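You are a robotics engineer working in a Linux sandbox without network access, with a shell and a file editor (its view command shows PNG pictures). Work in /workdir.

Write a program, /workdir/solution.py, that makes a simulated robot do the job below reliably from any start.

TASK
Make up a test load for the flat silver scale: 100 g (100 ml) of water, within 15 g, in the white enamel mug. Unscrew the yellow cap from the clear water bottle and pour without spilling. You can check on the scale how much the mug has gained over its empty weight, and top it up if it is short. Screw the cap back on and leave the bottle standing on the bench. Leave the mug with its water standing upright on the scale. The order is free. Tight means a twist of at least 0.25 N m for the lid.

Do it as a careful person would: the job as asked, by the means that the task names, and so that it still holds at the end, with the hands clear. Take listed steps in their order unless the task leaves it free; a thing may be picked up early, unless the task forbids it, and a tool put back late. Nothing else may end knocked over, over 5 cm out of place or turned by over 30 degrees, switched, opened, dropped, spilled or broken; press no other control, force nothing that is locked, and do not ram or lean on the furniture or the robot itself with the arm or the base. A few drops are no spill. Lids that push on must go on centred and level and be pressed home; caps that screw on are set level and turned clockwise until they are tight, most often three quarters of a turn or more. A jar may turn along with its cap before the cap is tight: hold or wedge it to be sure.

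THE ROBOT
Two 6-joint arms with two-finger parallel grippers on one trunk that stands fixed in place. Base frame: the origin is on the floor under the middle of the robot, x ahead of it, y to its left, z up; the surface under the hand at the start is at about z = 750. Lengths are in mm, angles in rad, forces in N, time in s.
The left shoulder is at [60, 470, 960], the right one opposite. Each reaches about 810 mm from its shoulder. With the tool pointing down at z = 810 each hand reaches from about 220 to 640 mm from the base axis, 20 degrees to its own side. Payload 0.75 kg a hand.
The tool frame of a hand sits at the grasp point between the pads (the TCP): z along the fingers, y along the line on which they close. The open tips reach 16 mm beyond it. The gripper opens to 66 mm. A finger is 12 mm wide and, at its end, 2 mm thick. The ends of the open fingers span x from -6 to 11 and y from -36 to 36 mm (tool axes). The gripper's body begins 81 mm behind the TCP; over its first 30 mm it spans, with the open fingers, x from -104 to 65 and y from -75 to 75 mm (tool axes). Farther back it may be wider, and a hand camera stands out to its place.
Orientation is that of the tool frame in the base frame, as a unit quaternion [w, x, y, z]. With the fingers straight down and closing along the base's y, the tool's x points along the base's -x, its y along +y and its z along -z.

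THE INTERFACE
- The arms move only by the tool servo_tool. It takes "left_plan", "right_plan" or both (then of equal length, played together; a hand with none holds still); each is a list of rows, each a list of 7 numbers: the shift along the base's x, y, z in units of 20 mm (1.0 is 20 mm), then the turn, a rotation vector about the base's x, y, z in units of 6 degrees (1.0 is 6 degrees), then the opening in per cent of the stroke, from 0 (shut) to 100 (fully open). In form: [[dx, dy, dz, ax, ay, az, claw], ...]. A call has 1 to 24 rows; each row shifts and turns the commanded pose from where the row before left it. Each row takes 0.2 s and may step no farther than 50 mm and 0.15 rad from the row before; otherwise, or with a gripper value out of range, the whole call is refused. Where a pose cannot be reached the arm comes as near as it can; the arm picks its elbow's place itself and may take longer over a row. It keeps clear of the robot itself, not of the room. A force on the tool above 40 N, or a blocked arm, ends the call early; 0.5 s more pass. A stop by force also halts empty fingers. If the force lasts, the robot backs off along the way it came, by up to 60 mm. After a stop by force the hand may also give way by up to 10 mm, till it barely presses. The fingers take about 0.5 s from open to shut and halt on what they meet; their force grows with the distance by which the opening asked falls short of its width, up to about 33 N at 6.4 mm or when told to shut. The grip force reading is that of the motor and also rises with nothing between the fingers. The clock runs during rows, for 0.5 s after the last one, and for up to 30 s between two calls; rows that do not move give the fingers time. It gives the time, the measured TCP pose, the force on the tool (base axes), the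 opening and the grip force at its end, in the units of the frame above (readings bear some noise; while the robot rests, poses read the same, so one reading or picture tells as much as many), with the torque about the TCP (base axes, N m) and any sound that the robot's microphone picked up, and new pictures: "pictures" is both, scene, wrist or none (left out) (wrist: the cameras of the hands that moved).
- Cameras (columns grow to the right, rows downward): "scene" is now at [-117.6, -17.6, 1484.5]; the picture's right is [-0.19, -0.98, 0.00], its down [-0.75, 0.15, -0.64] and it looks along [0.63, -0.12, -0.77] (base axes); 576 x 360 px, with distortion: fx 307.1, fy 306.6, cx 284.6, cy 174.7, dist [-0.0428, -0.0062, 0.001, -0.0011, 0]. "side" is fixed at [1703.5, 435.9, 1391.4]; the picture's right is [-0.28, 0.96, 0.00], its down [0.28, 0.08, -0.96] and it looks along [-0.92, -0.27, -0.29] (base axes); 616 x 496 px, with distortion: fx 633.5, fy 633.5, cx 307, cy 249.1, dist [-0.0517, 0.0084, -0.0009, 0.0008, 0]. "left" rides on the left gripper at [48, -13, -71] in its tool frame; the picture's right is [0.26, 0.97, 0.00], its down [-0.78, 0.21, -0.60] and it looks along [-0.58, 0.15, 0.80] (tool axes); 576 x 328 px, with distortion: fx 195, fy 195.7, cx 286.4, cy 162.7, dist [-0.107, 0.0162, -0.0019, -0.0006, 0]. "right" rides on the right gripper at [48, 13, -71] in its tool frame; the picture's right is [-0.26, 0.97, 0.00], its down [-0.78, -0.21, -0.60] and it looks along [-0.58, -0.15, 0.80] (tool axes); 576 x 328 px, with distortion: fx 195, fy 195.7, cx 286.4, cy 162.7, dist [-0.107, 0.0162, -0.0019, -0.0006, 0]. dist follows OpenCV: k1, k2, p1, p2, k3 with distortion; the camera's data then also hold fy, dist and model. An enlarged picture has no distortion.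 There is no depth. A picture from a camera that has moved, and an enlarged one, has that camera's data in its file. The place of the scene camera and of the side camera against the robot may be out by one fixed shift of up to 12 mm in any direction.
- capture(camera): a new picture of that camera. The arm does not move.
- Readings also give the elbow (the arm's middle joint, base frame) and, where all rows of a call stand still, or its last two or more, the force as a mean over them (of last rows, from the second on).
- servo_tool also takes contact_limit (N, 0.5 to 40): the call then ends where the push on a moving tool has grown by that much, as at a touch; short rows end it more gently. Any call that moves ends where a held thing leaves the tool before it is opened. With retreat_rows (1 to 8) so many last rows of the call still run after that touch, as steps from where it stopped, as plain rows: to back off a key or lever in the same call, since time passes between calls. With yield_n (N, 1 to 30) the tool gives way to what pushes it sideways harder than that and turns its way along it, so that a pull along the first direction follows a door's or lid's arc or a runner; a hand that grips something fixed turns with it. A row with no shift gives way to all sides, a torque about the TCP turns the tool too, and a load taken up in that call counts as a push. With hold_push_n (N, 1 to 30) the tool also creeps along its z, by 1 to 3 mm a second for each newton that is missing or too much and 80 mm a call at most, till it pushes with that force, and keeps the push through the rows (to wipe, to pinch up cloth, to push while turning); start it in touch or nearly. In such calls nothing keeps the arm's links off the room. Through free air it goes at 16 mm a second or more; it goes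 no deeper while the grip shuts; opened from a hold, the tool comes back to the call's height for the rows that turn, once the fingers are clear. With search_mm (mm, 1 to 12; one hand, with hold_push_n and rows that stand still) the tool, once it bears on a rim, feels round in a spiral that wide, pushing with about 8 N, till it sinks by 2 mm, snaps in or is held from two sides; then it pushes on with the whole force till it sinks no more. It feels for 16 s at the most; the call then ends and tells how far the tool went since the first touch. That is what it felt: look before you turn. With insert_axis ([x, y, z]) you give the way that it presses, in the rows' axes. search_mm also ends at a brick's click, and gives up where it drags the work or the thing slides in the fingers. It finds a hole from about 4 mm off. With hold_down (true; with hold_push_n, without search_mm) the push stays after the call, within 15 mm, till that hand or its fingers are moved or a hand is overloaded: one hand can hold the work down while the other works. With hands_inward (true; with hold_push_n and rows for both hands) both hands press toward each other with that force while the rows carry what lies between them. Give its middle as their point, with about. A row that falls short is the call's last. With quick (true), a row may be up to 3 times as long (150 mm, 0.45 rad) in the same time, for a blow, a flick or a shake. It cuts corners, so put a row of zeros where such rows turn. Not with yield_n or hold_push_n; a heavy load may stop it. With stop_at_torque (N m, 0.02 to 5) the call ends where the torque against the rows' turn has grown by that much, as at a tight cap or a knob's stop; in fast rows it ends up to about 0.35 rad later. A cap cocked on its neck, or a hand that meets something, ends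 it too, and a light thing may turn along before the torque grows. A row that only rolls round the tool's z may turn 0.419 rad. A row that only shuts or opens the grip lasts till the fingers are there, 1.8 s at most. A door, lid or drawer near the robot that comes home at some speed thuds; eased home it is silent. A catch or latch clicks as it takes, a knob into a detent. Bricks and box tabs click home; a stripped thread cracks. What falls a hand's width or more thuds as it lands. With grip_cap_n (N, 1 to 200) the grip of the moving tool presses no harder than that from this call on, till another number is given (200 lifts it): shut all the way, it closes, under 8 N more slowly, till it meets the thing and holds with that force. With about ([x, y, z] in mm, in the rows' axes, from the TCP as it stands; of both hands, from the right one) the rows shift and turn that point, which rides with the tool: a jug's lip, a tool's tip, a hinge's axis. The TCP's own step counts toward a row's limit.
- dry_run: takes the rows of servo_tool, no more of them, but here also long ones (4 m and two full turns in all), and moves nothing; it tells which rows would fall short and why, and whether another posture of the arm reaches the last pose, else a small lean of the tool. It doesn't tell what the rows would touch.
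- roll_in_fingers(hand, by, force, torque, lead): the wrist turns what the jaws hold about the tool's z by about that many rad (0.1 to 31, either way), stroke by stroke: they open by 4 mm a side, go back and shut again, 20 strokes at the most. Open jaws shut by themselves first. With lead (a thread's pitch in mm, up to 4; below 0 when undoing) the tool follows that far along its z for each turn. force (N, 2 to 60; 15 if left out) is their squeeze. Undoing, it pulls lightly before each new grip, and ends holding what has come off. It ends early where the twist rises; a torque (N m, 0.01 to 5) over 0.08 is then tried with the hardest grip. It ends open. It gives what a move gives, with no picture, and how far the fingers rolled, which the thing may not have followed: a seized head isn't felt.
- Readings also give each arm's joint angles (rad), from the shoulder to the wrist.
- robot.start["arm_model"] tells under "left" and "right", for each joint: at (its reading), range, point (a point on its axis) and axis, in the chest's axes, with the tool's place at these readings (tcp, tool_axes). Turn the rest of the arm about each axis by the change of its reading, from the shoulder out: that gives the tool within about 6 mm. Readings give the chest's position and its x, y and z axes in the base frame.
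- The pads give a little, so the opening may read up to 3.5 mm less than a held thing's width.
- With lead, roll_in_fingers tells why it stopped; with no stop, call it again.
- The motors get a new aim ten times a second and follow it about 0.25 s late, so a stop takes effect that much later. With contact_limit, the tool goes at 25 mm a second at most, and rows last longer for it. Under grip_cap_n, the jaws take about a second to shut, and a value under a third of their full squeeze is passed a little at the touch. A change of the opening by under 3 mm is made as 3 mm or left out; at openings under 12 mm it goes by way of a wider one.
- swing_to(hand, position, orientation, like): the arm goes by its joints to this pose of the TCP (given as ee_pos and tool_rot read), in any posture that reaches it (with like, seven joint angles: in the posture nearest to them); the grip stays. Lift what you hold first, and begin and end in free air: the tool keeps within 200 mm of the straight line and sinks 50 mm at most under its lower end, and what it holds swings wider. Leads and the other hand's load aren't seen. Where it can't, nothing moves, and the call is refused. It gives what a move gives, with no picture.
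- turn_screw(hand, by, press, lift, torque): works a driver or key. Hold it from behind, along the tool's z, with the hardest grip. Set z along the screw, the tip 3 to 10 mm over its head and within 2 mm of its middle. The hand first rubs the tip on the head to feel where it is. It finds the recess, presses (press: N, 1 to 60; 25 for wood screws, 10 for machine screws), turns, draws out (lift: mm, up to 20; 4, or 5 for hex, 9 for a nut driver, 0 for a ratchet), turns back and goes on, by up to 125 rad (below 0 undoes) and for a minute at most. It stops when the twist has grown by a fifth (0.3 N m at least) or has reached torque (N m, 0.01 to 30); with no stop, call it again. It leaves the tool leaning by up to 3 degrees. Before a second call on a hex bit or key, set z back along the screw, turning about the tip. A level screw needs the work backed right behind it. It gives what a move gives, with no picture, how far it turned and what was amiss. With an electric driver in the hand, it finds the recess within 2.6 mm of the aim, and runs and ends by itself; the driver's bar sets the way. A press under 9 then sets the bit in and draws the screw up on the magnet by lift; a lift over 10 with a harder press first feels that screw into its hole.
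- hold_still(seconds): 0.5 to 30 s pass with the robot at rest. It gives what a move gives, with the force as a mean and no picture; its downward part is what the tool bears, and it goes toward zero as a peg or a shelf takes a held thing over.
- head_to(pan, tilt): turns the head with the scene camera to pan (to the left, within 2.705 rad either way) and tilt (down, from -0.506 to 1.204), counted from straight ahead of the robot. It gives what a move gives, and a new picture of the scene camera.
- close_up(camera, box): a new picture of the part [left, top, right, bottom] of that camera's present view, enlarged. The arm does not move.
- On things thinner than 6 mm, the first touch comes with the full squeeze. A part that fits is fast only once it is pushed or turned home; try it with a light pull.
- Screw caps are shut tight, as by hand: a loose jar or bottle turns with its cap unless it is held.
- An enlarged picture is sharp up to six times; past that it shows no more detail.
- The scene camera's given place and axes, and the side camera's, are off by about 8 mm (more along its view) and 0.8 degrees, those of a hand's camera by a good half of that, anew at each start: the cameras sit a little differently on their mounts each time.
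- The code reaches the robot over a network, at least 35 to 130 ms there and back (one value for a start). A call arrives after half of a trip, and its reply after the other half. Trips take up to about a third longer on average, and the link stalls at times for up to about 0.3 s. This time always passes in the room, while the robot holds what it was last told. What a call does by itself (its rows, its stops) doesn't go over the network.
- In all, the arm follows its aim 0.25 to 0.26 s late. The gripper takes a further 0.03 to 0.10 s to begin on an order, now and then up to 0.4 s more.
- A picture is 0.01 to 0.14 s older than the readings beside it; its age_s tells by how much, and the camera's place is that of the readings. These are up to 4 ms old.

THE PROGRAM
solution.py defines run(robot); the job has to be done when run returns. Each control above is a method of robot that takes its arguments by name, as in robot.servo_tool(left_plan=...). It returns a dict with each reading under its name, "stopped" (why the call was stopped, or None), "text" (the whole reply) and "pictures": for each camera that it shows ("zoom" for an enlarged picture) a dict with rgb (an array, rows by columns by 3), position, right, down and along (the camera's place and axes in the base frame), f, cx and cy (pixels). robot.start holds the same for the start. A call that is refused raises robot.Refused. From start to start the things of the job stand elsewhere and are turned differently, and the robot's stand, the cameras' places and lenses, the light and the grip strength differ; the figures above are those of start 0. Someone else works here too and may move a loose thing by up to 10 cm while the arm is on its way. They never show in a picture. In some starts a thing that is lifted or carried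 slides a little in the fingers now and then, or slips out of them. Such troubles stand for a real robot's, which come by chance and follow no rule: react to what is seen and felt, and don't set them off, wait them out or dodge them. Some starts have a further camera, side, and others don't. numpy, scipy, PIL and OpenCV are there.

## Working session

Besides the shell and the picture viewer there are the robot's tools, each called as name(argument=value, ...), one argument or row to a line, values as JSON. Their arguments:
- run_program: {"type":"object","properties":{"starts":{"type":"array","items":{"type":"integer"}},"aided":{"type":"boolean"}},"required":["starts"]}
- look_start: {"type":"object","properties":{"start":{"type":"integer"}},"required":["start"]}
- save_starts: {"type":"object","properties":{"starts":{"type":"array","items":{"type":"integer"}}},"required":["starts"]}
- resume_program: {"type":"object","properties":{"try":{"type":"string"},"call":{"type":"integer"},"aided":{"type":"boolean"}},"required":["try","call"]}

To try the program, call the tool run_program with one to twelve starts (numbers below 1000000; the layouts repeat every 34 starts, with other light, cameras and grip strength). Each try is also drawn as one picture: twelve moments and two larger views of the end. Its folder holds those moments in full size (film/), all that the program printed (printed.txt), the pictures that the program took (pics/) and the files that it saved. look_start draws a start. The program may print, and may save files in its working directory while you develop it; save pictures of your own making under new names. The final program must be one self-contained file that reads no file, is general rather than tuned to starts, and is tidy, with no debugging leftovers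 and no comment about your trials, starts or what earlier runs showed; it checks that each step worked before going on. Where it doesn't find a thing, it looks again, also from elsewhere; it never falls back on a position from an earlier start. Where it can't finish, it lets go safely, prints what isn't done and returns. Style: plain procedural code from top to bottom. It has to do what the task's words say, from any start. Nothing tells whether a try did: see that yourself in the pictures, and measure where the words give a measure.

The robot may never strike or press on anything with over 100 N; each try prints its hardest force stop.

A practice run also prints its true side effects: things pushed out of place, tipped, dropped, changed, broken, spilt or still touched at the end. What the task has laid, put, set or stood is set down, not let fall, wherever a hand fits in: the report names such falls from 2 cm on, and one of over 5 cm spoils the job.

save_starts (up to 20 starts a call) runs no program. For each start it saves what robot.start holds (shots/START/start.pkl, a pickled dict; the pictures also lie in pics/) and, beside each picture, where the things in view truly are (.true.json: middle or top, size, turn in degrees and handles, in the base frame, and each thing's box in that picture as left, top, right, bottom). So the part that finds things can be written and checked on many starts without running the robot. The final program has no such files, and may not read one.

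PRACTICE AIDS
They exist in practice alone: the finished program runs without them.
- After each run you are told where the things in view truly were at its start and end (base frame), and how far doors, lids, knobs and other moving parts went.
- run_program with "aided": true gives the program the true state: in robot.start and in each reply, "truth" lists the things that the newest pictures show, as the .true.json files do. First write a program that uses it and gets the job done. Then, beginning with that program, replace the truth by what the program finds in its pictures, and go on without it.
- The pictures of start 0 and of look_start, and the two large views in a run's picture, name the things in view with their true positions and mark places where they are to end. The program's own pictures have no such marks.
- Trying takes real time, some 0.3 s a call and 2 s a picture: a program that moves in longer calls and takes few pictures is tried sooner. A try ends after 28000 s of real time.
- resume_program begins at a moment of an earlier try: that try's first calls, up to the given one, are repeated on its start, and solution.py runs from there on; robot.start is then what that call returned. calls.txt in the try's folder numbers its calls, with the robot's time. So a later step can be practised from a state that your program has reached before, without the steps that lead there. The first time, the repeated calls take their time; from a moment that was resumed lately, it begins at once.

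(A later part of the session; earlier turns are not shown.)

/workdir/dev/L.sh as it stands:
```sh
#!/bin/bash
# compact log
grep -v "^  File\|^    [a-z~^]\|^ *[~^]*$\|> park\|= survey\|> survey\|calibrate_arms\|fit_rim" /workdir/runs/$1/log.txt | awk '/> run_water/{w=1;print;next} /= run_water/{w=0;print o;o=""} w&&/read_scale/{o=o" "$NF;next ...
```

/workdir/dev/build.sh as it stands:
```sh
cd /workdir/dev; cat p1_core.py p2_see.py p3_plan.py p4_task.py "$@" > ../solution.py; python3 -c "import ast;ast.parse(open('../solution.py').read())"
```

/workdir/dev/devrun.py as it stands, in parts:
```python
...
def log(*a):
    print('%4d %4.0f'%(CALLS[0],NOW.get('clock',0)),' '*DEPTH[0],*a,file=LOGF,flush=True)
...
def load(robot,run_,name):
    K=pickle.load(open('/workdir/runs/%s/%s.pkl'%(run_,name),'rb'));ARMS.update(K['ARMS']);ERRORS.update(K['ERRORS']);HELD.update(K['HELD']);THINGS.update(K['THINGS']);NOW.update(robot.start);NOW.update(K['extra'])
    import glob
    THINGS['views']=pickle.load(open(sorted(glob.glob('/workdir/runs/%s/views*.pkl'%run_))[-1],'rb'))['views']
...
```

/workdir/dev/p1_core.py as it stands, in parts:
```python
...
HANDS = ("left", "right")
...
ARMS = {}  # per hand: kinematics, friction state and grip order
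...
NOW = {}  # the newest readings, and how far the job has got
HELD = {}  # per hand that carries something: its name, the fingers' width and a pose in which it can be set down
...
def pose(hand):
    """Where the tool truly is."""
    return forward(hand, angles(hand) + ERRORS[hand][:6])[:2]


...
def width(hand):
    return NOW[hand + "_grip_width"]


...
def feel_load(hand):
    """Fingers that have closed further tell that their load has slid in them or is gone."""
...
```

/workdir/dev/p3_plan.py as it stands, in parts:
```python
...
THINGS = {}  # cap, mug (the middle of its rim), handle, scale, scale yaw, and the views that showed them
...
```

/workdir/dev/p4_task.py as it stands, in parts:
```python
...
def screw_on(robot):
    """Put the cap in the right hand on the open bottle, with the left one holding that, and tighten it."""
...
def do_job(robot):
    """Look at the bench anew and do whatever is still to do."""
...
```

run_program(
  starts=[34,39],
  aided=true,
)

```text
start 34: the program ran to its end; ended at 417 s after 359 calls; force stops 0; side effects: none; picture: runs/035_start34/film.png
truly, at the start (base frame, mm): water bottle middle [396.0, -175.0, 856.0], turned -65.0 degrees; enamel mug middle [335.0, -19.0, 790.0], turned 63.0 degrees; fruit scale pan top [401.0, 250.0, 768.0], turned -90.0 degrees; lid middle [396.0, -175.0, 960.0], turned -65.0 degrees; fruit scale tare button middle [297.0, 195.0, 769.0], slid to -0.0 (shut 0.0, open 2.0); fruit scale middle [383.0, 250.0, 759.0], turned -90.0 degrees
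truly, at the end (base frame, mm): water bottle middle [313.0, -95.0, 856.0], turned -51.0 degrees; enamel mug middle [405.0, 254.0, 808.0], turned 89.0 degrees; fruit scale pan top [401.0, 250.0, 768.0], turned -90.0 degrees; lid middle [313.0, -95.0, 960.0], turned -6.0 degrees; fruit scale middle [383.0, 250.0, 759.0], turned -90.0 degrees; fruit scale tare button middle [297.0, 195.0, 769.0], slid to -0.0 (shut 0.0, open 2.0)
truly, parts that move: fruit scale tare button slides from 0 (shut) to 2 (open) mm: -0 at the start, -0 to -0 on the way, -0 at the end
The mug on the scale has gained 99 g, and the bottle stands shut.

start 39: the program ran to its end; ended at 410 s after 363 calls; force stops 0; side effects: none; picture: runs/035_start39/film.png
truly, at the start (base frame, mm): water bottle middle [580.0, -240.0, 856.0], turned -155.0 degrees; enamel mug middle [449.0, 8.0, 790.0], turned -12.0 degrees; fruit scale pan top [498.0, 198.0, 768.0], turned -90.0 degrees; fruit scale tare button middle [394.0, 143.0, 769.0], slid to -0.0 (shut 0.0, open 2.0); fruit scale middle [480.0, 198.0, 759.0], turned -90.0 degrees; fitted sleeve middle [594.0, -755.0, 782.0], its own corners [[538.0, -742.0, 783.0], [544.0, -788.0, 773.0], [649.0, -786.0, 775.0], [645.0, -721.0, 792.0]], 100% lying open; large sleeved mango middle [594.0, -755.0, 782.0], turned 6.0 degrees; lid middle [580.0, -240.0, 960.0], turned -155.0 degrees
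truly, at the end (base frame, mm): water bottle middle [314.0, -94.0, 856.0], turned -124.0 degrees; enamel mug middle [511.0, 193.0, 808.0], turned 6.0 degrees; fruit scale pan top [498.0, 198.0, 768.0], turned -90.0 degrees; lid middle [314.0, -94.0, 960.0], turned -83.0 degrees; fruit scale middle [480.0, 198.0, 759.0], turned -90.0 degrees; fruit scale tare button middle [394.0, 143.0, 769.0], slid to -0.0 (shut 0.0, open 2.0)
truly, parts that move: fruit scale tare button slides from 0 (shut) to 2 (open) mm: -0 at the start, -0 to -0 on the way, -0 at the end
The mug on the scale has gained 100 g, and the bottle stands shut.
```

```bash
cd /workdir/dev; ./L.sh 035_start34 190 | sed -n '/> unscrew/,$p' | head -90
```

```text
 121 165 > unscrew 
 121 165 > take_cap 0 2.76
 125 171 = fit_yellow right [317.8 -93.6 960. ] 0.60 [1.4 -2.9 0. ]
 127 172 = fit_yellow right [317.6 -93.7 960. ] 0.58 [-0.3 -0.1 0. ]
 132 177 = take_hold right cap 26 35 -> None @[318.4 -92.2 965.8] w29.7 F[-6. -6. 0.] T0.01
 133 177 TRUTH lid [316 -96 960] y-50 t0
 135 187 = twist -5.52 -> None @[320.2 -91. 969. ] w29.7 F[10. 15. 8.] T-0.03
 137 189 = lift_cap -> True @[320.2 -90.3 1023. ] w29.7 F[-0. -2. -10.] T-0.02
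 137 189 > pour 
 137 189 = plan_pour -> -0.35 
 139 197 > lift_over left ([434.9 351.3 979.9] [tilt90]) 1055.00
 145 211 > fill_mug -0.35
 147 216 TRUTH bottle [437 347 981] y6 t3 | lid [237 72 1052] y131 t42
 148 216 = find_mug ([401.1 241.8 847.9] 0.50) [401.6 245.3 847.9]
 150 217 TRUTH lid [237 74 961] y133 t46
 150 217 = read_scale -> 140 
 152 219 = read_scale -> 140 
 152 219 = weigh -> 140 
 153 222 > run_water -0.35 30 140 240
 140 140 140 140 140 140 140 140 140 140 140 140 140 140 140 140 140 140 140 140 140 140 140 140 143 154 161 168 179 184 192 202 211 219 223 228 231 234 237
 240 263 = run_water -> 83.43 
 240 263 bottle in hand [-4.7 -3.2 6.1] slid [-5.9 1.8 -8.3]
 241 263 TRUTH bottle [450 354 873] y-16 t74
 241 263 = read_scale -> 239 
 243 265 = read_scale -> 239 
 243 265 = weigh -> 239 
 247 277 > screw_on 
 247 277 > stand_bottle [tilt0]
 247 277 > lift_over left ([315.1 -86.4 849. ] [tilt90]) 1055.00
 280 312 = set_down left [315.1 -86.4 849. ] [tilt90] 115 -> None @[315.6 -87.1 852.2] w57.2 F[-7. 13. 11.] T0.13
 281 312 TRUTH bottle [313 -89 858] y-52 t3 | lid [311 -403 1077] y66 t4
 282 313 = release left 66 -> None @[315.6 -87.3 851.7] w65.9 F[-6. 8. 9.] T0.10
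 283 313 TRUTH bottle [314 -95 856] y-52 t0
 285 320 > spot_ring [tilt0]
 288 322 TRUTH lid [277 -120 996] y-97 t2
 288 322 = fit_ring .. [317.6 -93.7 950. ] -> ([316.7 -93.2 950. ] 0.78) 
 291 325 = take_hold left bottle 50 64 -> None @[315.9 -88.2 852.1] w58.9 F[0. -1. -0.] T0.01
 293 328 > spot_ring [tilt0]
 295 329 TRUTH lid [276 -120 998] y-97 t2
 295 329 = fit_ring .. [316.7 -93.2 950. ] -> ([317.4 -92.9 950. ] 0.51) 
 296 329 = fit_yellow right [279. -118.5 997.9] 0.90 [0.3 -1.3 0. ]
 307 341 = seat_cap [tilt0] [0. 0. 0.] -> True @[317.9 -91.4 968.7] w29.7 F[1. 1. 16.] T-0.03
 309 348 = twist 4.36 -> None @[317.6 -91.8 964.6] w29.7 F[-8. -13. 8.] T0.20
 310 349 = twist 0.10 -> None @[317.6 -91.8 964.6] w29.7 F[-0. -2. 14.] T0.31
 311 350 = twist 0.10 -> None @[317.6 -91.8 964.6] w29.7 F[0. -1. 14.] T0.47
 312 351 = twist 0.10 -> None @[317.6 -91.8 964.6] w29.7 F[0. -2. 14.] T0.58
 312 351 = tighten -> (4.64 True) @[317.6 -91.8 964.6] w29.7 F[0. -2. 14.] T0.58
 313 352 = release right 56 -> None @[317.2 -92.4 954.9] w55.9 F[3. 4. 6.] T0.05
 314 352 TRUTH lid [314 -95 960] y-2 t0
 315 353 > take_cap 0 -2.72
 322 366 = fit_yellow right [315.9 -92.9 960. ] 0.65 [-1.5 0. 0. ]
 325 368 = fit_yellow right [316.2 -93.2 960. ] 0.69 [0.3 -0.3 0. ]
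 332 375 reach right [316.2 -93.2 964. ] calls 7 miss [-1. -0.5 0.9] F [1. -0. 2.]
 334 377 = take_hold right cap 26 35 -> None @[313.9 -93.9 964.3] w30.2 F[2. 1. -0.] T-0.03
 336 377 STOP stopped in row 3 (right hand): the torque grew by the amount asked; the commanded pose is now the measured one
 336 379 = twist 4.36 -> stopped in row 3 (right hand): the torque grew by the amount asked; the commanded pose is now the measured one @[313.4 -93.5 964.3] w30.0 F[-6. -6. -1.] T-0.50
 337 379 = twist 0.10 -> None @[312.8 -93.1 964.3] w30.0 F[3. 3. 2.] T0.57
 337 379 = tighten -> (0.12 True) @[312.8 -93.1 964.3] w30.0 F[3. 3. 2.] T0.57
 338 381 = release right 56 -> None @[313.6 -93.2 964.3] w56.2 F[2. 4. 3.] T0.00
 340 382 > clear_hands 
 341 383 = release left 66 -> None @[314.6 -88.6 851.7] w65.9 F[0. -0. 1.] T0.06
 343 386 = release right 66 -> None @[313.8 -92.2 1010.7] w65.9 F[3. 4. 3.] T-0.02
 351 404 > check 
 353 407 = fit_yellow right [316.6 -89.3 960. ] 0.58 [0.4 3.9 0. ]
 356 411 = read_scale -> 239 
 358 413 = read_scale -> 239 
 358 413 = weigh -> 239 
```

```bash
cd /workdir/dev; cat > x1.py <<'E'
def resume(robot):
    load(robot,'035_start34','pour_137');NOW['slid']=np.zeros(3)
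    for h in HANDS: ARMS[h]['lag']=np.zeros(6)
    log(pose('left')[0],width('left'),HELD['left']['rest'][0],HELD['left']['width'],THINGS['cap'])
    try: feel_load('left')
    except Stuck as e: log(e)
    screw_on(robot)
    for _ in range(3):
        try: return do_job(robot)
        except Stuck as e: log('TROUBLE',e)
E
sh build.sh devrun.py x1.py
```

```text
(no output)
```

resume_program(
  try="033_start34",
  call=128,
  aided=true,
)

```text
start 34: the program ran to its end; ended at 638 s after 376 calls; force stops 0; side effects: none; picture: runs/036_start34/film.png
truly, at the start (base frame, mm): water bottle middle [396.0, -175.0, 856.0], turned -65.0 degrees; enamel mug middle [335.0, -19.0, 790.0], turned 63.0 degrees; fruit scale pan top [401.0, 250.0, 768.0], turned -90.0 degrees; lid middle [396.0, -175.0, 960.0], turned -65.0 degrees; fruit scale tare button middle [297.0, 195.0, 769.0], slid to -0.0 (shut 0.0, open 2.0); fruit scale middle [383.0, 250.0, 759.0], turned -90.0 degrees
truly, at the end (base frame, mm): water bottle middle [309.0, -102.0, 856.0], turned -64.0 degrees; enamel mug middle [404.0, 255.0, 808.0], turned 90.0 degrees; fruit scale pan top [401.0, 250.0, 768.0], turned -90.0 degrees; lid middle [309.0, -102.0, 960.0], turned 26.0 degrees; fruit scale middle [383.0, 250.0, 759.0], turned -90.0 degrees; fruit scale tare button middle [297.0, 195.0, 769.0], slid to -0.0 (shut 0.0, open 2.0)
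truly, parts that move: fruit scale tare button slides from 0 (shut) to 2 (open) mm: -0 at the start, -0 to -0 on the way, -0 at the end
```

```bash
cd /workdir/dev; ./L.sh 036_start34 190 | head -40;  ./L.sh 036_start34 190 | grep "weigh\|TROUBLE\|tighten"
```

```text
 0 0 TRUTH bottle [313 -94 898] y-58 t1 | mug [404 255 808] y90 t0 | lid [312 -405 1062] y67 t1 | scale [383 250 759] y-90 t0
 0 201 [313.5 -86.9 979.4] 28.6 [315.1 -86.4 849. ] 59.4 [317.6 -93.7 960. ]
 0 201 the bottle slid in the left hand
 0 201 > screw_on 
 0 201 > stand_bottle [tilt0]
 11 211 = set_down left [315.1 -86.4 849. ] [tilt90] 115 -> None @[314.3 -87.8 937.3] w28.6 F[-0. -2. 6.] T-0.05
 12 211 TRUTH bottle [313 -95 857] y-58 t1
 13 212 = release left 66 -> None @[316.7 -86.3 935.7] w65.6 F[-1. -1. 5.] T-0.16
 18 223 > spot_ring [tilt0]
 20 224 TRUTH lid [279 -117 992] y-97 t3
 20 224 = fit_ring .. [317.6 -93.7 950. ] -> ([314.2 -92.4 950. ] 0.72) 
 27 232 reach left [313.2 -87.5 850. ] calls 5 miss [-0.3 -0.1 -0.9] F [7. -14. -12.]
 29 234 = take_hold left bottle 50 64 -> None @[312.4 -87.9 852. ] w58.6 F[-1. 0. -1.] T-0.02
 30 234 TRUTH bottle [311 -94 857] y-58 t0 | lid [278 -117 994] y-97 t3
 31 237 > spot_ring [tilt0]
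 33 238 TRUTH lid [276 -117 993] y-97 t3
 33 238 = fit_ring .. [314.2 -92.4 950. ] -> ([313.6 -92.6 950. ] 0.50) 
 34 238 = fit_yellow right [279.1 -115.7 991.3] 0.94 [0.8 -1.1 -6.8]
 40 244 reach right [312.8 -91.5 989.2] calls 5 miss [-0.4 0.3 0.2] F [12. 18. 4.]
 46 250 = seat_cap [tilt0] [0. 0. 0.] -> True @[313.1 -92.3 972.4] w30.0 F[8. 11. 20.] T0.00
 48 258 = twist 4.36 -> None @[314.3 -92.6 969.7] w30.0 F[7. 7. 19.] T0.23
 49 258 = twist 0.10 -> None @[314.3 -92.6 969.7] w30.0 F[10. 9. 20.] T0.33
 50 259 = twist 0.10 -> None @[314. -93. 969.1] w30.0 F[3. 1. 17.] T0.44
 51 260 = twist 0.10 -> None @[313.7 -92.8 969.1] w30.0 F[5. 4. 17.] T0.58
 51 260 = tighten -> (4.64 True) @[313.7 -92.8 969.1] w30.0 F[5. 4. 17.] T0.58
 52 261 = release right 56 -> None @[312.1 -92.6 962.5] w55.9 F[3. 3. 6.] T0.02
 53 261 TRUTH lid [310 -95 960] y-2 t0
 54 263 > take_cap 0 -2.72
 59 274 = fit_yellow right [312.2 -92.6 960. ] 0.62 [-1.3 -0. 0. ]
 61 275 = fit_yellow right [311.8 -92.8 960. ] 0.62 [-0.4 -0.2 0. ]
 66 280 reach right [311.8 -92.8 964. ] calls 5 miss [-0.6 0.9 -0.9] F [8. 14. -1.]
 68 282 = take_hold right cap 26 35 -> None @[311.6 -91.6 963.7] w30.2 F[-3. -4. -0.] T-0.02
 70 282 STOP stopped in row 3 (right hand): the torque grew by the amount asked; the commanded pose is now the measured one
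 70 284 = twist 4.36 -> stopped in row 3 (right hand): the torque grew by the amount asked; the commanded pose is now the measured one @[311.6 -91.5 963.7] w30.0 F[-5. -6. 0.] T-0.50
 71 284 = twist 0.10 -> None @[311.3 -91.3 963.7] w30.0 F[2. 1. 1.] T0.52
 72 285 = twist 0.10 -> None @[310.9 -91. 963.7] w30.0 F[2. 2. 3.] T0.56
 72 285 = tighten -> (0.22 True) @[310.9 -91. 963.7] w30.0 F[2. 2. 3.] T0.56
 73 286 = release right 56 -> None @[311.1 -91.7 963.7] w55.9 F[-5. -7. -4.] T0.06
 75 288 > clear_hands 
 76 289 = release left 66 -> None @[311.4 -88.2 852.1] w65.9 F[-0. 0. -1.] T0.10
 51 260 = tighten -> (4.64 True) @[313.7 -92.8 969.1] w30.0 F[5. 4. 17.] T0.58
 72 285 = tighten -> (0.22 True) @[310.9 -91. 963.7] w30.0 F[2. 2. 3.] T0.56
 168 440 = weigh -> 140 
 259 486 = weigh -> 239 
 334 576 = tighten -> (5.15 True) @[313.1 -103.2 967.9] w30.0 F[4. -0. 16.] T0.79
 354 601 = tighten -> (0.10 True) @[311. -99.8 963.9] w30.0 F[-2. -6. 0.] T0.56
 375 633 = weigh -> 239 
```

```bash
cd /workdir/dev; for r in 022_start12 022_start22; do grep -n -B8 -m1 slipped ../runs/$r/log.txt | cut -c1-200; done; grep -h "fit_yellow right" ../runs/02[278]*/log.txt | awk '{print}' | grep -v " 960\. *\] " | cut -c1-120; cat ../runs/033*/printed.txt | sort | uniq -c
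```

```text
60- 131  179    = take_hold  right cap 26 35 -> None @[317.8 -94.9 963.2] w30.2 F[10. 13. -1.] T0.02
61- 134  188   = twist  -5.52 -> None @[317.2 -93.3 973.4] w29.9 F[6. 9. 3.] T0.00
62- 136  191  > pour 
63- 136  191   = plan_pour  -> -0.44 
64- 136  191   > park  right
65- 139  199      STOP stopped in row 8 (left hand): the held thing left the tool; the commanded pose is now the measured one
66- 139  201     reach left [317.3 -85.8 984.9] calls 1 miss [  0.7  -4.3 -28.1] F [-0. -0.  0.]
67- 139  201   > park  right
68: 140  202  ! pour Stuck the bottle slipped out of the left hand
184- 351  419   = take_hold  left bottle 50 64 -> None @[326.1 -99.1 852.2] w59.4 F[-6. 11.  8.] T0.04
185- 352  419      TRUTH bottle [ 321 -106  857] y96 t0 | lid [ 321 -106  963] y46 t0
186- 352  419  > unscrew 
187- 352  419   > take_cap  0 2.76
188- 357  426    = fit_yellow right [ 329.7 -110.3  960. ] 1.00 [ 2.1 -6.6  0. ]
189- 359  427    = fit_yellow right [ 329.4 -110.2  960. ] 1.00 [-0.2  0.1  0. ]
190- 363  431    = take_hold  right cap 26 35 -> None @[ 330.6 -109.7  964.7] w29.9 F[-6. -7.  0.] T0.01
191- 366  437       STOP stopped in row 10 (right hand): the held thing left the tool; the commanded pose is now the measured one
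192: 366  440   ! twist Stuck the cap slipped out of the right hand
 270  301    = fit_yellow right [ 289.1 -117.4  999.6] 1.00 [ 2.1 -1.1  1.9]
 287  317    = fit_yellow right [ 289.4 -116.3 1000.7] 0.90 [ 1.6 -0.6  2.1]
 308  336    = fit_yellow right [ 288.6 -116.9 1002.3] 0.94 [ 1.9 -0.1  3.7]
 366  423    = fit_yellow right [ 292.3 -115.8  995.2] 0.90 [ 0.5 -1.6 -2.4]
 383  439    = fit_yellow right [ 291.8 -117.8  995.9] 0.90 [-0.4 -1.5 -2.6]
 160  224    = fit_yellow right [ 291.7 -123.   999.5] 0.88 [ 1.8 -0.5  1.6]
 402  486    = fit_yellow right [ 293.5 -125.1  994.2] 0.92 [ 2.9 -0.2 -3.9]
 256  297    = fit_yellow right [ 355.8 -111.   995.3] 0.88 [-1.6 -1.4 -2.5]
 315  389    = fit_yellow right [ 284.2 -122.6  997.6] 0.98 [ 1.1 -0.3  0.4]
 297  336    = fit_yellow right [ 290.  -112.2  995.4] 0.96 [ 1.   0.6 -0.7]
 317  354    = fit_yellow right [ 289.2 -114.3  997.7] 0.90 [ 1.   0.5 -0.9]
 273  305    = fit_yellow right [ 297.4 -117.6 1001.3] 0.81 [1.6 0.7 2.8]
 318  400    = fit_yellow right [ 292.7 -110.4  998. ] 0.85 [2.3 0.2 1.9]
 269  304    = fit_yellow right [ 289.  -115.9  992.8] 0.88 [ 0.2 -1.1 -5.6]
 275  302    = fit_yellow right [ 293.1 -118.1  998.6] 1.00 [ 2.7 -0.4  1.7]
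 301  325    = fit_yellow right [ 292.9 -120.2 1002.2] 0.90 [ 1.6 -0.   2.3]
 284  310    = fit_yellow right [ 315.4 -118.2  996.4] 0.94 [-0.5 -0.4 -2.2]
 342  428    = fit_yellow right [ 276.5 -121.8  995.7] 0.88 [ 1.4 -0.5 -4.1]
 254  303    = fit_yellow right [ 268.3 -160.7 1000. ] 0.83 [1.6 0.7 2. ]
 318  383    = fit_yellow right [ 284.1 -116.5  993.4] 1.00 [ 0.3 -1.2 -5. ]
 264  299    = fit_yellow right [ 271.5 -139.9  999. ] 0.85 [1.4 0.1 1. ]
 380  476    = fit_yellow right [ 279.6 -123.2  996.8] 0.85 [ 1.1 -0.6  0.1]
 308  376    = fit_yellow right [ 281.1 -120.9  997.9] 0.90 [-0.3 -0.6  0.2]
 240  278    = fit_yellow right [ 281.7 -131.6 1000.2] 0.85 [2.  0.8 1.6]
 268  312    = fit_yellow right [ 279.5 -120.2  992. ] 0.90 [-0.5 -0.5 -6.4]
 272  303    = fit_yellow right [ 286.5 -119.9 1000. ] 0.83 [ 2.  -1.   2.4]
 266  299    = fit_yellow right [ 326.7 -125.8  998.3] 0.88 [1.4 0.  0.5]
 281  314    = fit_yellow right [ 325.7 -127.1  997.6] 0.85 [ 0.6  0.  -0.5]
 266  303    = fit_yellow right [ 285.6 -124.7  998.9] 0.83 [ 1.4 -0.2  0.4]
 272  315    = fit_yellow right [ 285.6 -119.9 1002.8] 0.90 [ 1.5 -0.9  3.3]
 301  334    = fit_yellow right [ 287.2 -117.4 1011.2] 0.90 [ 4.9  2.9 11.6]
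 322  355    = fit_yellow right [ 284.  -114.5 1008. ] 0.90 [ 5.4  2.7 11.4]
 266  294    = fit_yellow right [ 285.  -118.   995.5] 1.00 [ 2.8  0.2 -1.7]
 284  311    = fit_yellow right [ 283.9 -119.   994.6] 0.98 [ 2.   0.4 -5.6]
 263  322    = fit_yellow right [ 281.8 -119.4  998.9] 0.85 [ 0.4 -0.2  0.3]
 266  305    = fit_yellow right [ 283.3 -123.8  998.4] 0.85 [ 3.   0.5 -0.3]
 267  302    = fit_yellow right [ 284.1 -117.5 1001.2] 0.90 [ 2.  -0.1  2. ]
 266  300    = fit_yellow right [ 275.4 -119.8  991.9] 1.00 [ 1.4 -0.2 -5.3]
 316  378    = fit_yellow right [ 285.1 -115.3  997.6] 0.79 [1.9 0.8 1.3]
      1 Not done: the mug has gained 0 g of 100, and the bottle is not shut.
      1 Not done: the mug has gained 0 g of 100, and the bottle is shut.
      1 The hands could not be cleared: the left arm was stopped: stopped in row 22 (left hand): the force on the tool passed its limit at 40 N (the readings are from after the stop); the commanded pose is now the measured one
      2 The mug on the scale has gained 100 g, and the bottle stands shut.
      1 The mug on the scale has gained 95 g, and the bottle stands shut.
      2 The mug on the scale has gained 97 g, and the bottle stands shut.
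      5 The mug on the scale has gained 98 g, and the bottle stands shut.
      9 Trouble: the cap is not on the bottle
      1 Trouble: the left arm was stopped: stopped in row 20 (left hand): the force on the tool passed its limit at 40 N (the readings are from after the stop); the commanded pose is now the measured one
      1 Trouble: the left arm was stopped: stopped in row 21 (left hand): the force on the tool passed its limit at 40 N (the readings are from after the stop); the commanded pose is now the measured one
      4 Trouble: the left arm was stopped: stopped in row 22 (left hand): the force on the tool passed its limit at 40 N (the readings are from after the stop); the commanded pose is now the measured one
```

```bash
cd /workdir/dev; sh build.sh; cp ../solution.py final_v2.py; python3 -m pyflakes ../solution.py 2>&1 | head; awk 'length>120' ../solution.py | wc -l
```

```text
python3.13: No module named pyflakes
18
```

run_program(
  starts=[46,47,48,49,50,51,52,53,54,55,56,57],
)

```text
start 46: the program ran to its end; ended at 397 s after 329 calls; force stops 0; side effects: none; picture: runs/037_start46/film.png
truly, at the start (base frame, mm): water bottle middle [384.0, -381.0, 856.0], turned 66.0 degrees; enamel mug middle [360.0, -95.0, 790.0], turned -98.0 degrees; fruit scale pan top [448.0, 125.0, 768.0], turned -90.0 degrees; lid middle [384.0, -381.0, 960.0], turned 66.0 degrees; fruit scale middle [430.0, 125.0, 759.0], turned -90.0 degrees
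truly, at the end (base frame, mm): water bottle middle [317.0, -100.0, 856.0], turned 123.0 degrees; enamel mug middle [465.0, 117.0, 808.0], turned -74.0 degrees; fruit scale pan top [448.0, 125.0, 768.0], turned -90.0 degrees; lid middle [317.0, -100.0, 960.0], turned 174.0 degrees; fruit scale middle [430.0, 125.0, 759.0], turned -90.0 degrees
truly, parts that move: fruit scale tare button slides from 0 (shut) to 2 (open) mm: -0 at the start, -0 to -0 on the way, -0 at the end
The mug on the scale has gained 99 g, and the bottle stands shut.

start 47: the program ran to its end; ended at 393 s after 333 calls; force stops 0; side effects: none; picture: runs/037_start47/film.png
truly, at the start (base frame, mm): water bottle middle [299.0, -267.0, 856.0], turned 73.0 degrees; enamel mug middle [400.0, 47.0, 790.0], turned 60.0 degrees; fruit scale pan top [330.0, 250.0, 768.0], turned -90.0 degrees; lid middle [299.0, -267.0, 960.0], turned 73.0 degrees; fruit scale tare button middle [226.0, 195.0, 769.0], slid to -0.0 (shut 0.0, open 2.0); fruit scale middle [312.0, 250.0, 759.0], turned -90.0 degrees; foam sleeve middle [710.0, -310.0, 770.0], its own corners [[660.0, -356.0, 773.0], [713.0, -378.0, 775.0], [761.0, -264.0, 766.0], [708.0, -242.0, 771.0]], 100% lying open; foam sleeve middle [690.0, -234.0, 758.0], its own corners [[626.0, -210.0, 759.0], [630.0, -268.0, 760.0], [754.0, -259.0, 757.0], [750.0, -201.0, 760.0]], 100% lying open; foam sleeve middle [695.0, -387.0, 758.0], its own corners [[638.0, -348.0, 757.0], [629.0, -405.0, 761.0], [752.0, -426.0, 758.0], [761.0, -368.0, 759.0]], 100% lying open; foam sleeve middle [715.0, -311.0, 757.0], its own corners [[654.0, -279.0, 760.0], [651.0, -337.0, 756.0], [776.0, -343.0, 760.0], [779.0, -285.0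, 757.0]], 100% lying open
truly, at the end (base frame, mm): water bottle middle [384.0, -94.0, 856.0], turned 75.0 degrees; enamel mug middle [333.0, 262.0, 808.0], turned 72.0 degrees; fruit scale pan top [330.0, 250.0, 768.0], turned -90.0 degrees; lid middle [384.0, -94.0, 960.0], turned 118.0 degrees; fruit scale middle [312.0, 250.0, 759.0], turned -90.0 degrees; fruit scale tare button middle [226.0, 195.0, 769.0], slid to -0.0 (shut 0.0, open 2.0)
truly, parts that move: fruit scale tare button slides from 0 (shut) to 2 (open) mm: -0 at the start, -0 to -0 on the way, -0 at the end
The mug on the scale has gained 98 g, and the bottle stands shut.

start 48: the program ran to its end; ended at 407 s after 334 calls; force stops 0; side effects: none; picture: runs/037_start48/film.png
truly, at the start (base frame, mm): water bottle middle [340.0, -447.0, 856.0], turned -129.0 degrees; enamel mug middle [292.0, -97.0, 790.0], turned 143.0 degrees; fruit scale pan top [398.0, 71.0, 768.0], turned -90.0 degrees; lid middle [340.0, -447.0, 960.0], turned -129.0 degrees
truly, at the end (base frame, mm): water bottle middle [304.0, -133.0, 856.0], turned -81.0 degrees; enamel mug middle [402.0, 86.0, 808.0], turned 161.0 degrees; fruit scale pan top [398.0, 71.0, 768.0], turned -90.0 degrees; lid middle [304.0, -133.0, 960.0], turned -38.0 degrees; foam sleeve middle [645.0, -387.0, 758.0], its own corners [[588.0, -348.0, 757.0], [579.0, -405.0, 761.0], [702.0, -426.0, 758.0], [711.0, -368.0, 759.0]], 100% lying open
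truly, parts that move: fruit scale tare button slides from 0 (shut) to 2 (open) mm: -0 at the start, -0 to -0 on the way, -0 at the end
The mug on the scale has gained 101 g, and the bottle stands shut.

start 49: the program ran to its end; ended at 409 s after 353 calls; force stops 0; side effects: none; picture: runs/037_start49/film.png
truly, at the start (base frame, mm): water bottle middle [318.0, -37.0, 856.0], turned -68.0 degrees; enamel mug middle [495.0, 41.0, 790.0], turned 12.0 degrees; fruit scale pan top [396.0, 250.0, 768.0], turned -90.0 degrees; lid middle [318.0, -37.0, 960.0], turned -68.0 degrees; fruit scale tare button middle [292.0, 195.0, 769.0], slid to -0.0 (shut 0.0, open 2.0); fruit scale middle [378.0, 250.0, 759.0], turned -90.0 degrees
truly, at the end (base frame, mm): water bottle middle [315.0, -96.0, 856.0], turned -69.0 degrees; enamel mug middle [409.0, 250.0, 808.0], turned 20.0 degrees; fruit scale pan top [396.0, 250.0, 768.0], turned -90.0 degrees; lid middle [315.0, -96.0, 960.0], turned -27.0 degrees; fruit scale middle [378.0, 250.0, 759.0], turned -90.0 degrees; fruit scale tare button middle [292.0, 195.0, 769.0], slid to -0.0 (shut 0.0, open 2.0)
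truly, parts that move: fruit scale tare button slides from 0 (shut) to 2 (open) mm: -0 at the start, -0 to -0 on the way, -0 at the end
The mug on the scale has gained 97 g, and the bottle stands shut.

start 50: the program ran to its end; ended at 449 s after 373 calls; force stops 0; side effects: none; picture: runs/037_start50/film.png
truly, at the start (base frame, mm): water bottle middle [352.0, -324.0, 856.0], turned -68.0 degrees; enamel mug middle [507.0, -154.0, 790.0], turned -164.0 degrees; fruit scale pan top [448.0, 56.0, 768.0], turned -90.0 degrees; lid middle [352.0, -324.0, 960.0], turned -68.0 degrees
truly, at the end (base frame, mm): water bottle middle [302.0, -106.0, 856.0], turned -38.0 degrees; enamel mug middle [444.0, 65.0, 808.0], turned -160.0 degrees; fruit scale pan top [448.0, 56.0, 768.0], turned -90.0 degrees; lid middle [302.0, -106.0, 960.0], turned 5.0 degrees
truly, parts that move: fruit scale tare button slides from 0 (shut) to 2 (open) mm: -0 at the start, -0 to -0 on the way, -0 at the end
Trouble: the mug is not where it was
The mug on the scale has gained 97 g, and the bottle stands shut.

start 51: the program ran to its end; ended at 472 s after 393 calls; force stops 0; side effects: none; picture: runs/037_start51/film.png
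truly, at the start (base frame, mm): water bottle middle [453.0, -209.0, 856.0], turned 16.0 degrees; enamel mug middle [599.0, -68.0, 790.0], turned -29.0 degrees; fruit scale pan top [531.0, 200.0, 768.0], turned -90.0 degrees; lid middle [453.0, -209.0, 960.0], turned 16.0 degrees; fruit scale tare button middle [427.0, 145.0, 769.0], slid to -0.0 (shut 0.0, open 2.0); fruit scale middle [513.0, 200.0, 759.0], turned -90.0 degrees; foam sleeve middle [640.0, -284.0, 758.0], its own corners [[576.0, -260.0, 759.0], [580.0, -318.0, 760.0], [704.0, -309.0, 757.0], [700.0, -251.0, 760.0]], 100% lying open
truly, at the end (base frame, mm): water bottle middle [312.0, -96.0, 856.0], turned 32.0 degrees; enamel mug middle [539.0, 201.0, 808.0], turned 21.0 degrees; fruit scale pan top [531.0, 200.0, 768.0], turned -90.0 degrees; lid middle [312.0, -96.0, 960.0], turned 74.0 degrees; fruit scale tare button middle [427.0, 145.0, 769.0], slid to -0.0 (shut 0.0, open 2.0); fruit scale middle [513.0, 200.0, 759.0], turned -90.0 degrees
truly, parts that move: fruit scale tare button slides from 0 (shut) to 2 (open) mm: -0 at the start, -0 to -0 on the way, -0 at the end
The mug on the scale has gained 98 g, and the bottle stands shut.

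start 52: the program ran to its end; ended at 497 s after 403 calls; force stops 0; side effects: none; picture: runs/037_start52/film.png
truly, at the start (base frame, mm): water bottle middle [369.0, -135.0, 856.0], turned -98.0 degrees; enamel mug middle [299.0, 97.0, 790.0], turned -56.0 degrees; fruit scale pan top [346.0, 300.0, 768.0], turned -90.0 degrees; lid middle [369.0, -135.0, 960.0], turned -98.0 degrees; fruit scale tare button middle [242.0, 245.0, 769.0], slid to -0.0 (shut 0.0, open 2.0); fruit scale middle [328.0, 300.0, 759.0], turned -90.0 degrees
truly, at the end (base frame, mm): water bottle middle [317.0, -100.0, 856.0], turned -70.0 degrees; enamel mug middle [362.0, 295.0, 808.0], turned -29.0 degrees; fruit scale pan top [346.0, 300.0, 768.0], turned -90.0 degrees; lid middle [317.0, -100.0, 960.0], turned -30.0 degrees; fruit scale middle [328.0, 300.0, 759.0], turned -90.0 degrees; fruit scale tare button middle [242.0, 245.0, 769.0], slid to -0.0 (shut 0.0, open 2.0)
truly, parts that move: fruit scale tare button slides from 0 (shut) to 2 (open) mm: -0 at the start, -0 to -0 on the way, -0 at the end; left packing bench drawer slides from 0 (shut) to 885 (open) mm: 0 at the start, 0 to 0 on the way, 0 at the end
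Trouble: the mug is not where it was
The mug on the scale has gained 100 g, and the bottle stands shut.

start 53: the program ran to its end; ended at 445 s after 365 calls; force stops 0; side effects: none; picture: runs/037_start53/film.png
truly, at the start (base frame, mm): water bottle middle [482.0, -305.0, 856.0], turned -78.0 degrees; enamel mug middle [396.0, -101.0, 790.0], turned -22.0 degrees; fruit scale pan top [448.0, 147.0, 768.0], turned -90.0 degrees; lid middle [482.0, -305.0, 960.0], turned -78.0 degrees; fruit scale tare button middle [344.0, 92.0, 769.0], slid to -0.0 (shut 0.0, open 2.0); fruit scale middle [430.0, 147.0, 759.0], turned -90.0 degrees
truly, at the end (base frame, mm): water bottle middle [310.0, -99.0, 856.0], turned -44.0 degrees; enamel mug middle [459.0, 147.0, 808.0], turned 4.0 degrees; fruit scale pan top [448.0, 147.0, 768.0], turned -90.0 degrees; lid middle [310.0, -99.0, 960.0], turned -3.0 degrees; fruit scale middle [430.0, 147.0, 759.0], turned -90.0 degrees; fruit scale tare button middle [344.0, 92.0, 769.0], slid to -0.0 (shut 0.0, open 2.0)
truly, parts that move: fruit scale tare button slides from 0 (shut) to 2 (open) mm: -0 at the start, -0 to -0 on the way, -0 at the end
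The mug on the scale has gained 99 g, and the bottle stands shut.

start 54: the program ran to its end; ended at 414 s after 325 calls; force stops 0; side effects: none; picture: runs/037_start54/film.png
truly, at the start (base frame, mm): water bottle middle [494.0, -164.0, 856.0], turned 143.0 degrees; enamel mug middle [575.0, 75.0, 790.0], turned -57.0 degrees; fruit scale pan top [576.0, 250.0, 768.0], turned -90.0 degrees; lid middle [494.0, -164.0, 960.0], turned 143.0 degrees; fruit scale tare button middle [472.0, 195.0, 769.0], slid to -0.0 (shut 0.0, open 2.0)
truly, at the end (base frame, mm): water bottle middle [325.0, -98.0, 856.0], turned 178.0 degrees; enamel mug middle [586.0, 233.0, 808.0], turned -46.0 degrees; fruit scale pan top [576.0, 250.0, 768.0], turned -90.0 degrees; lid middle [325.0, -98.0, 960.0], turned -135.0 degrees; fruit scale tare button middle [472.0, 195.0, 769.0], slid to -0.0 (shut 0.0, open 2.0); fruit scale middle [558.0, 250.0, 759.0], turned -90.0 degrees
truly, parts that move: fruit scale tare button slides from 0 (shut) to 2 (open) mm: -0 at the start, -0 to -0 on the way, -0 at the end
The mug on the scale has gained 97 g, and the bottle stands shut.

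start 55: the program ran to its end; ended at 446 s after 395 calls; force stops 0; side effects: none; picture: runs/037_start55/film.png
truly, at the start (base frame, mm): water bottle middle [424.0, -319.0, 856.0], turned -152.0 degrees; enamel mug middle [572.0, -100.0, 790.0], turned 148.0 degrees; fruit scale pan top [448.0, 86.0, 768.0], turned -90.0 degrees; lid middle [424.0, -319.0, 960.0], turned -152.0 degrees; fruit scale tare button middle [344.0, 31.0, 769.0], slid to -0.0 (shut 0.0, open 2.0); fruit scale middle [430.0, 86.0, 759.0], turned -90.0 degrees
truly, at the end (base frame, mm): water bottle middle [309.0, -98.0, 856.0], turned -119.0 degrees; enamel mug middle [452.0, 94.0, 808.0], turned -179.0 degrees; fruit scale pan top [448.0, 86.0, 768.0], turned -90.0 degrees; lid middle [309.0, -98.0, 960.0], turned -75.0 degrees
truly, parts that move: fruit scale tare button slides from 0 (shut) to 2 (open) mm: -0 at the start, -0 to -0 on the way, -0 at the end
The mug on the scale has gained 100 g, and the bottle stands shut.

start 56: the program ran to its end; ended at 398 s after 330 calls; force stops 0; side effects: none; picture: runs/037_start56/film.png
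truly, at the start (base frame, mm): water bottle middle [511.0, -20.0, 856.0], turned 61.0 degrees; enamel mug middle [558.0, 126.0, 790.0], turned -40.0 degrees; fruit scale pan top [577.0, 300.0, 768.0], turned -90.0 degrees; fitted sleeve middle [494.0, -705.0, 782.0], its own corners [[438.0, -692.0, 783.0], [444.0, -738.0, 773.0], [549.0, -736.0, 775.0], [545.0, -671.0, 792.0]], 100% lying open; large sleeved mango middle [494.0, -705.0, 782.0], turned 6.0 degrees; lid middle [511.0, -20.0, 960.0], turned 61.0 degrees; fruit scale tare button middle [473.0, 245.0, 769.0], slid to -0.0 (shut 0.0, open 2.0); fruit scale middle [559.0, 300.0, 759.0], turned -90.0 degrees; small sleeved mango middle [686.0, -708.0, 777.0], turned -172.0 degrees; large green mango middle [671.0, -594.0, 781.0], turned 9.0 degrees; fitted sleeve middle [686.0, -709.0, 777.0], its own corners [[746.0, -723.0, 768.0], [742.0, -683.0, 779.0], [629.0, -699.0, 783.0], [635.0, -740.0, 774.0]], 90% lying open; medium green mango middle [657.0, -491.0, 778.0], turned -12.0 degrees
truly, at the end (base frame, mm): water bottle middle [313.0, -107.0, 856.0], turned 88.0 degrees; enamel mug middle [588.0, 290.0, 808.0], turned -22.0 degrees; fruit scale pan top [577.0, 300.0, 768.0], turned -90.0 degrees; lid middle [313.0, -107.0, 960.0], turned 120.0 degrees; fruit scale tare button middle [473.0, 245.0, 769.0], slid to -0.0 (shut 0.0, open 2.0); fruit scale middle [559.0, 300.0, 759.0], turned -90.0 degrees
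truly, parts that move: fruit scale tare button slides from 0 (shut) to 2 (open) mm: -0 at the start, -0 to -0 on the way, -0 at the end
The mug on the scale has gained 99 g, and the bottle stands shut.

start 57: the program ran to its end; ended at 381 s after 310 calls; force stops 0; side effects: none; picture: runs/037_start57/film.png
truly, at the start (base frame, mm): water bottle middle [315.0, -101.0, 856.0], turned -110.0 degrees; enamel mug middle [580.0, 30.0, 790.0], turned 148.0 degrees; fruit scale pan top [448.0, 253.0, 768.0], turned -90.0 degrees; lid middle [315.0, -101.0, 960.0], turned -110.0 degrees; fruit scale tare button middle [344.0, 198.0, 769.0], slid to -0.0 (shut 0.0, open 2.0); fruit scale middle [430.0, 253.0, 759.0], turned -90.0 degrees
truly, at the end (base frame, mm): water bottle middle [320.0, -113.0, 856.0], turned -93.0 degrees; enamel mug middle [435.0, 264.0, 808.0], turned 169.0 degrees; fruit scale pan top [448.0, 253.0, 768.0], turned -90.0 degrees; lid middle [320.0, -113.0, 960.0], turned -61.0 degrees; fruit scale middle [430.0, 253.0, 759.0], turned -90.0 degrees; fruit scale tare button middle [344.0, 198.0, 769.0], slid to -0.0 (shut 0.0, open 2.0)
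truly, parts that move: fruit scale tare button slides from 0 (shut) to 2 (open) mm: -0 at the start, -0 to -0 on the way, -0 at the end
The mug on the scale has gained 98 g, and the bottle stands shut.
```

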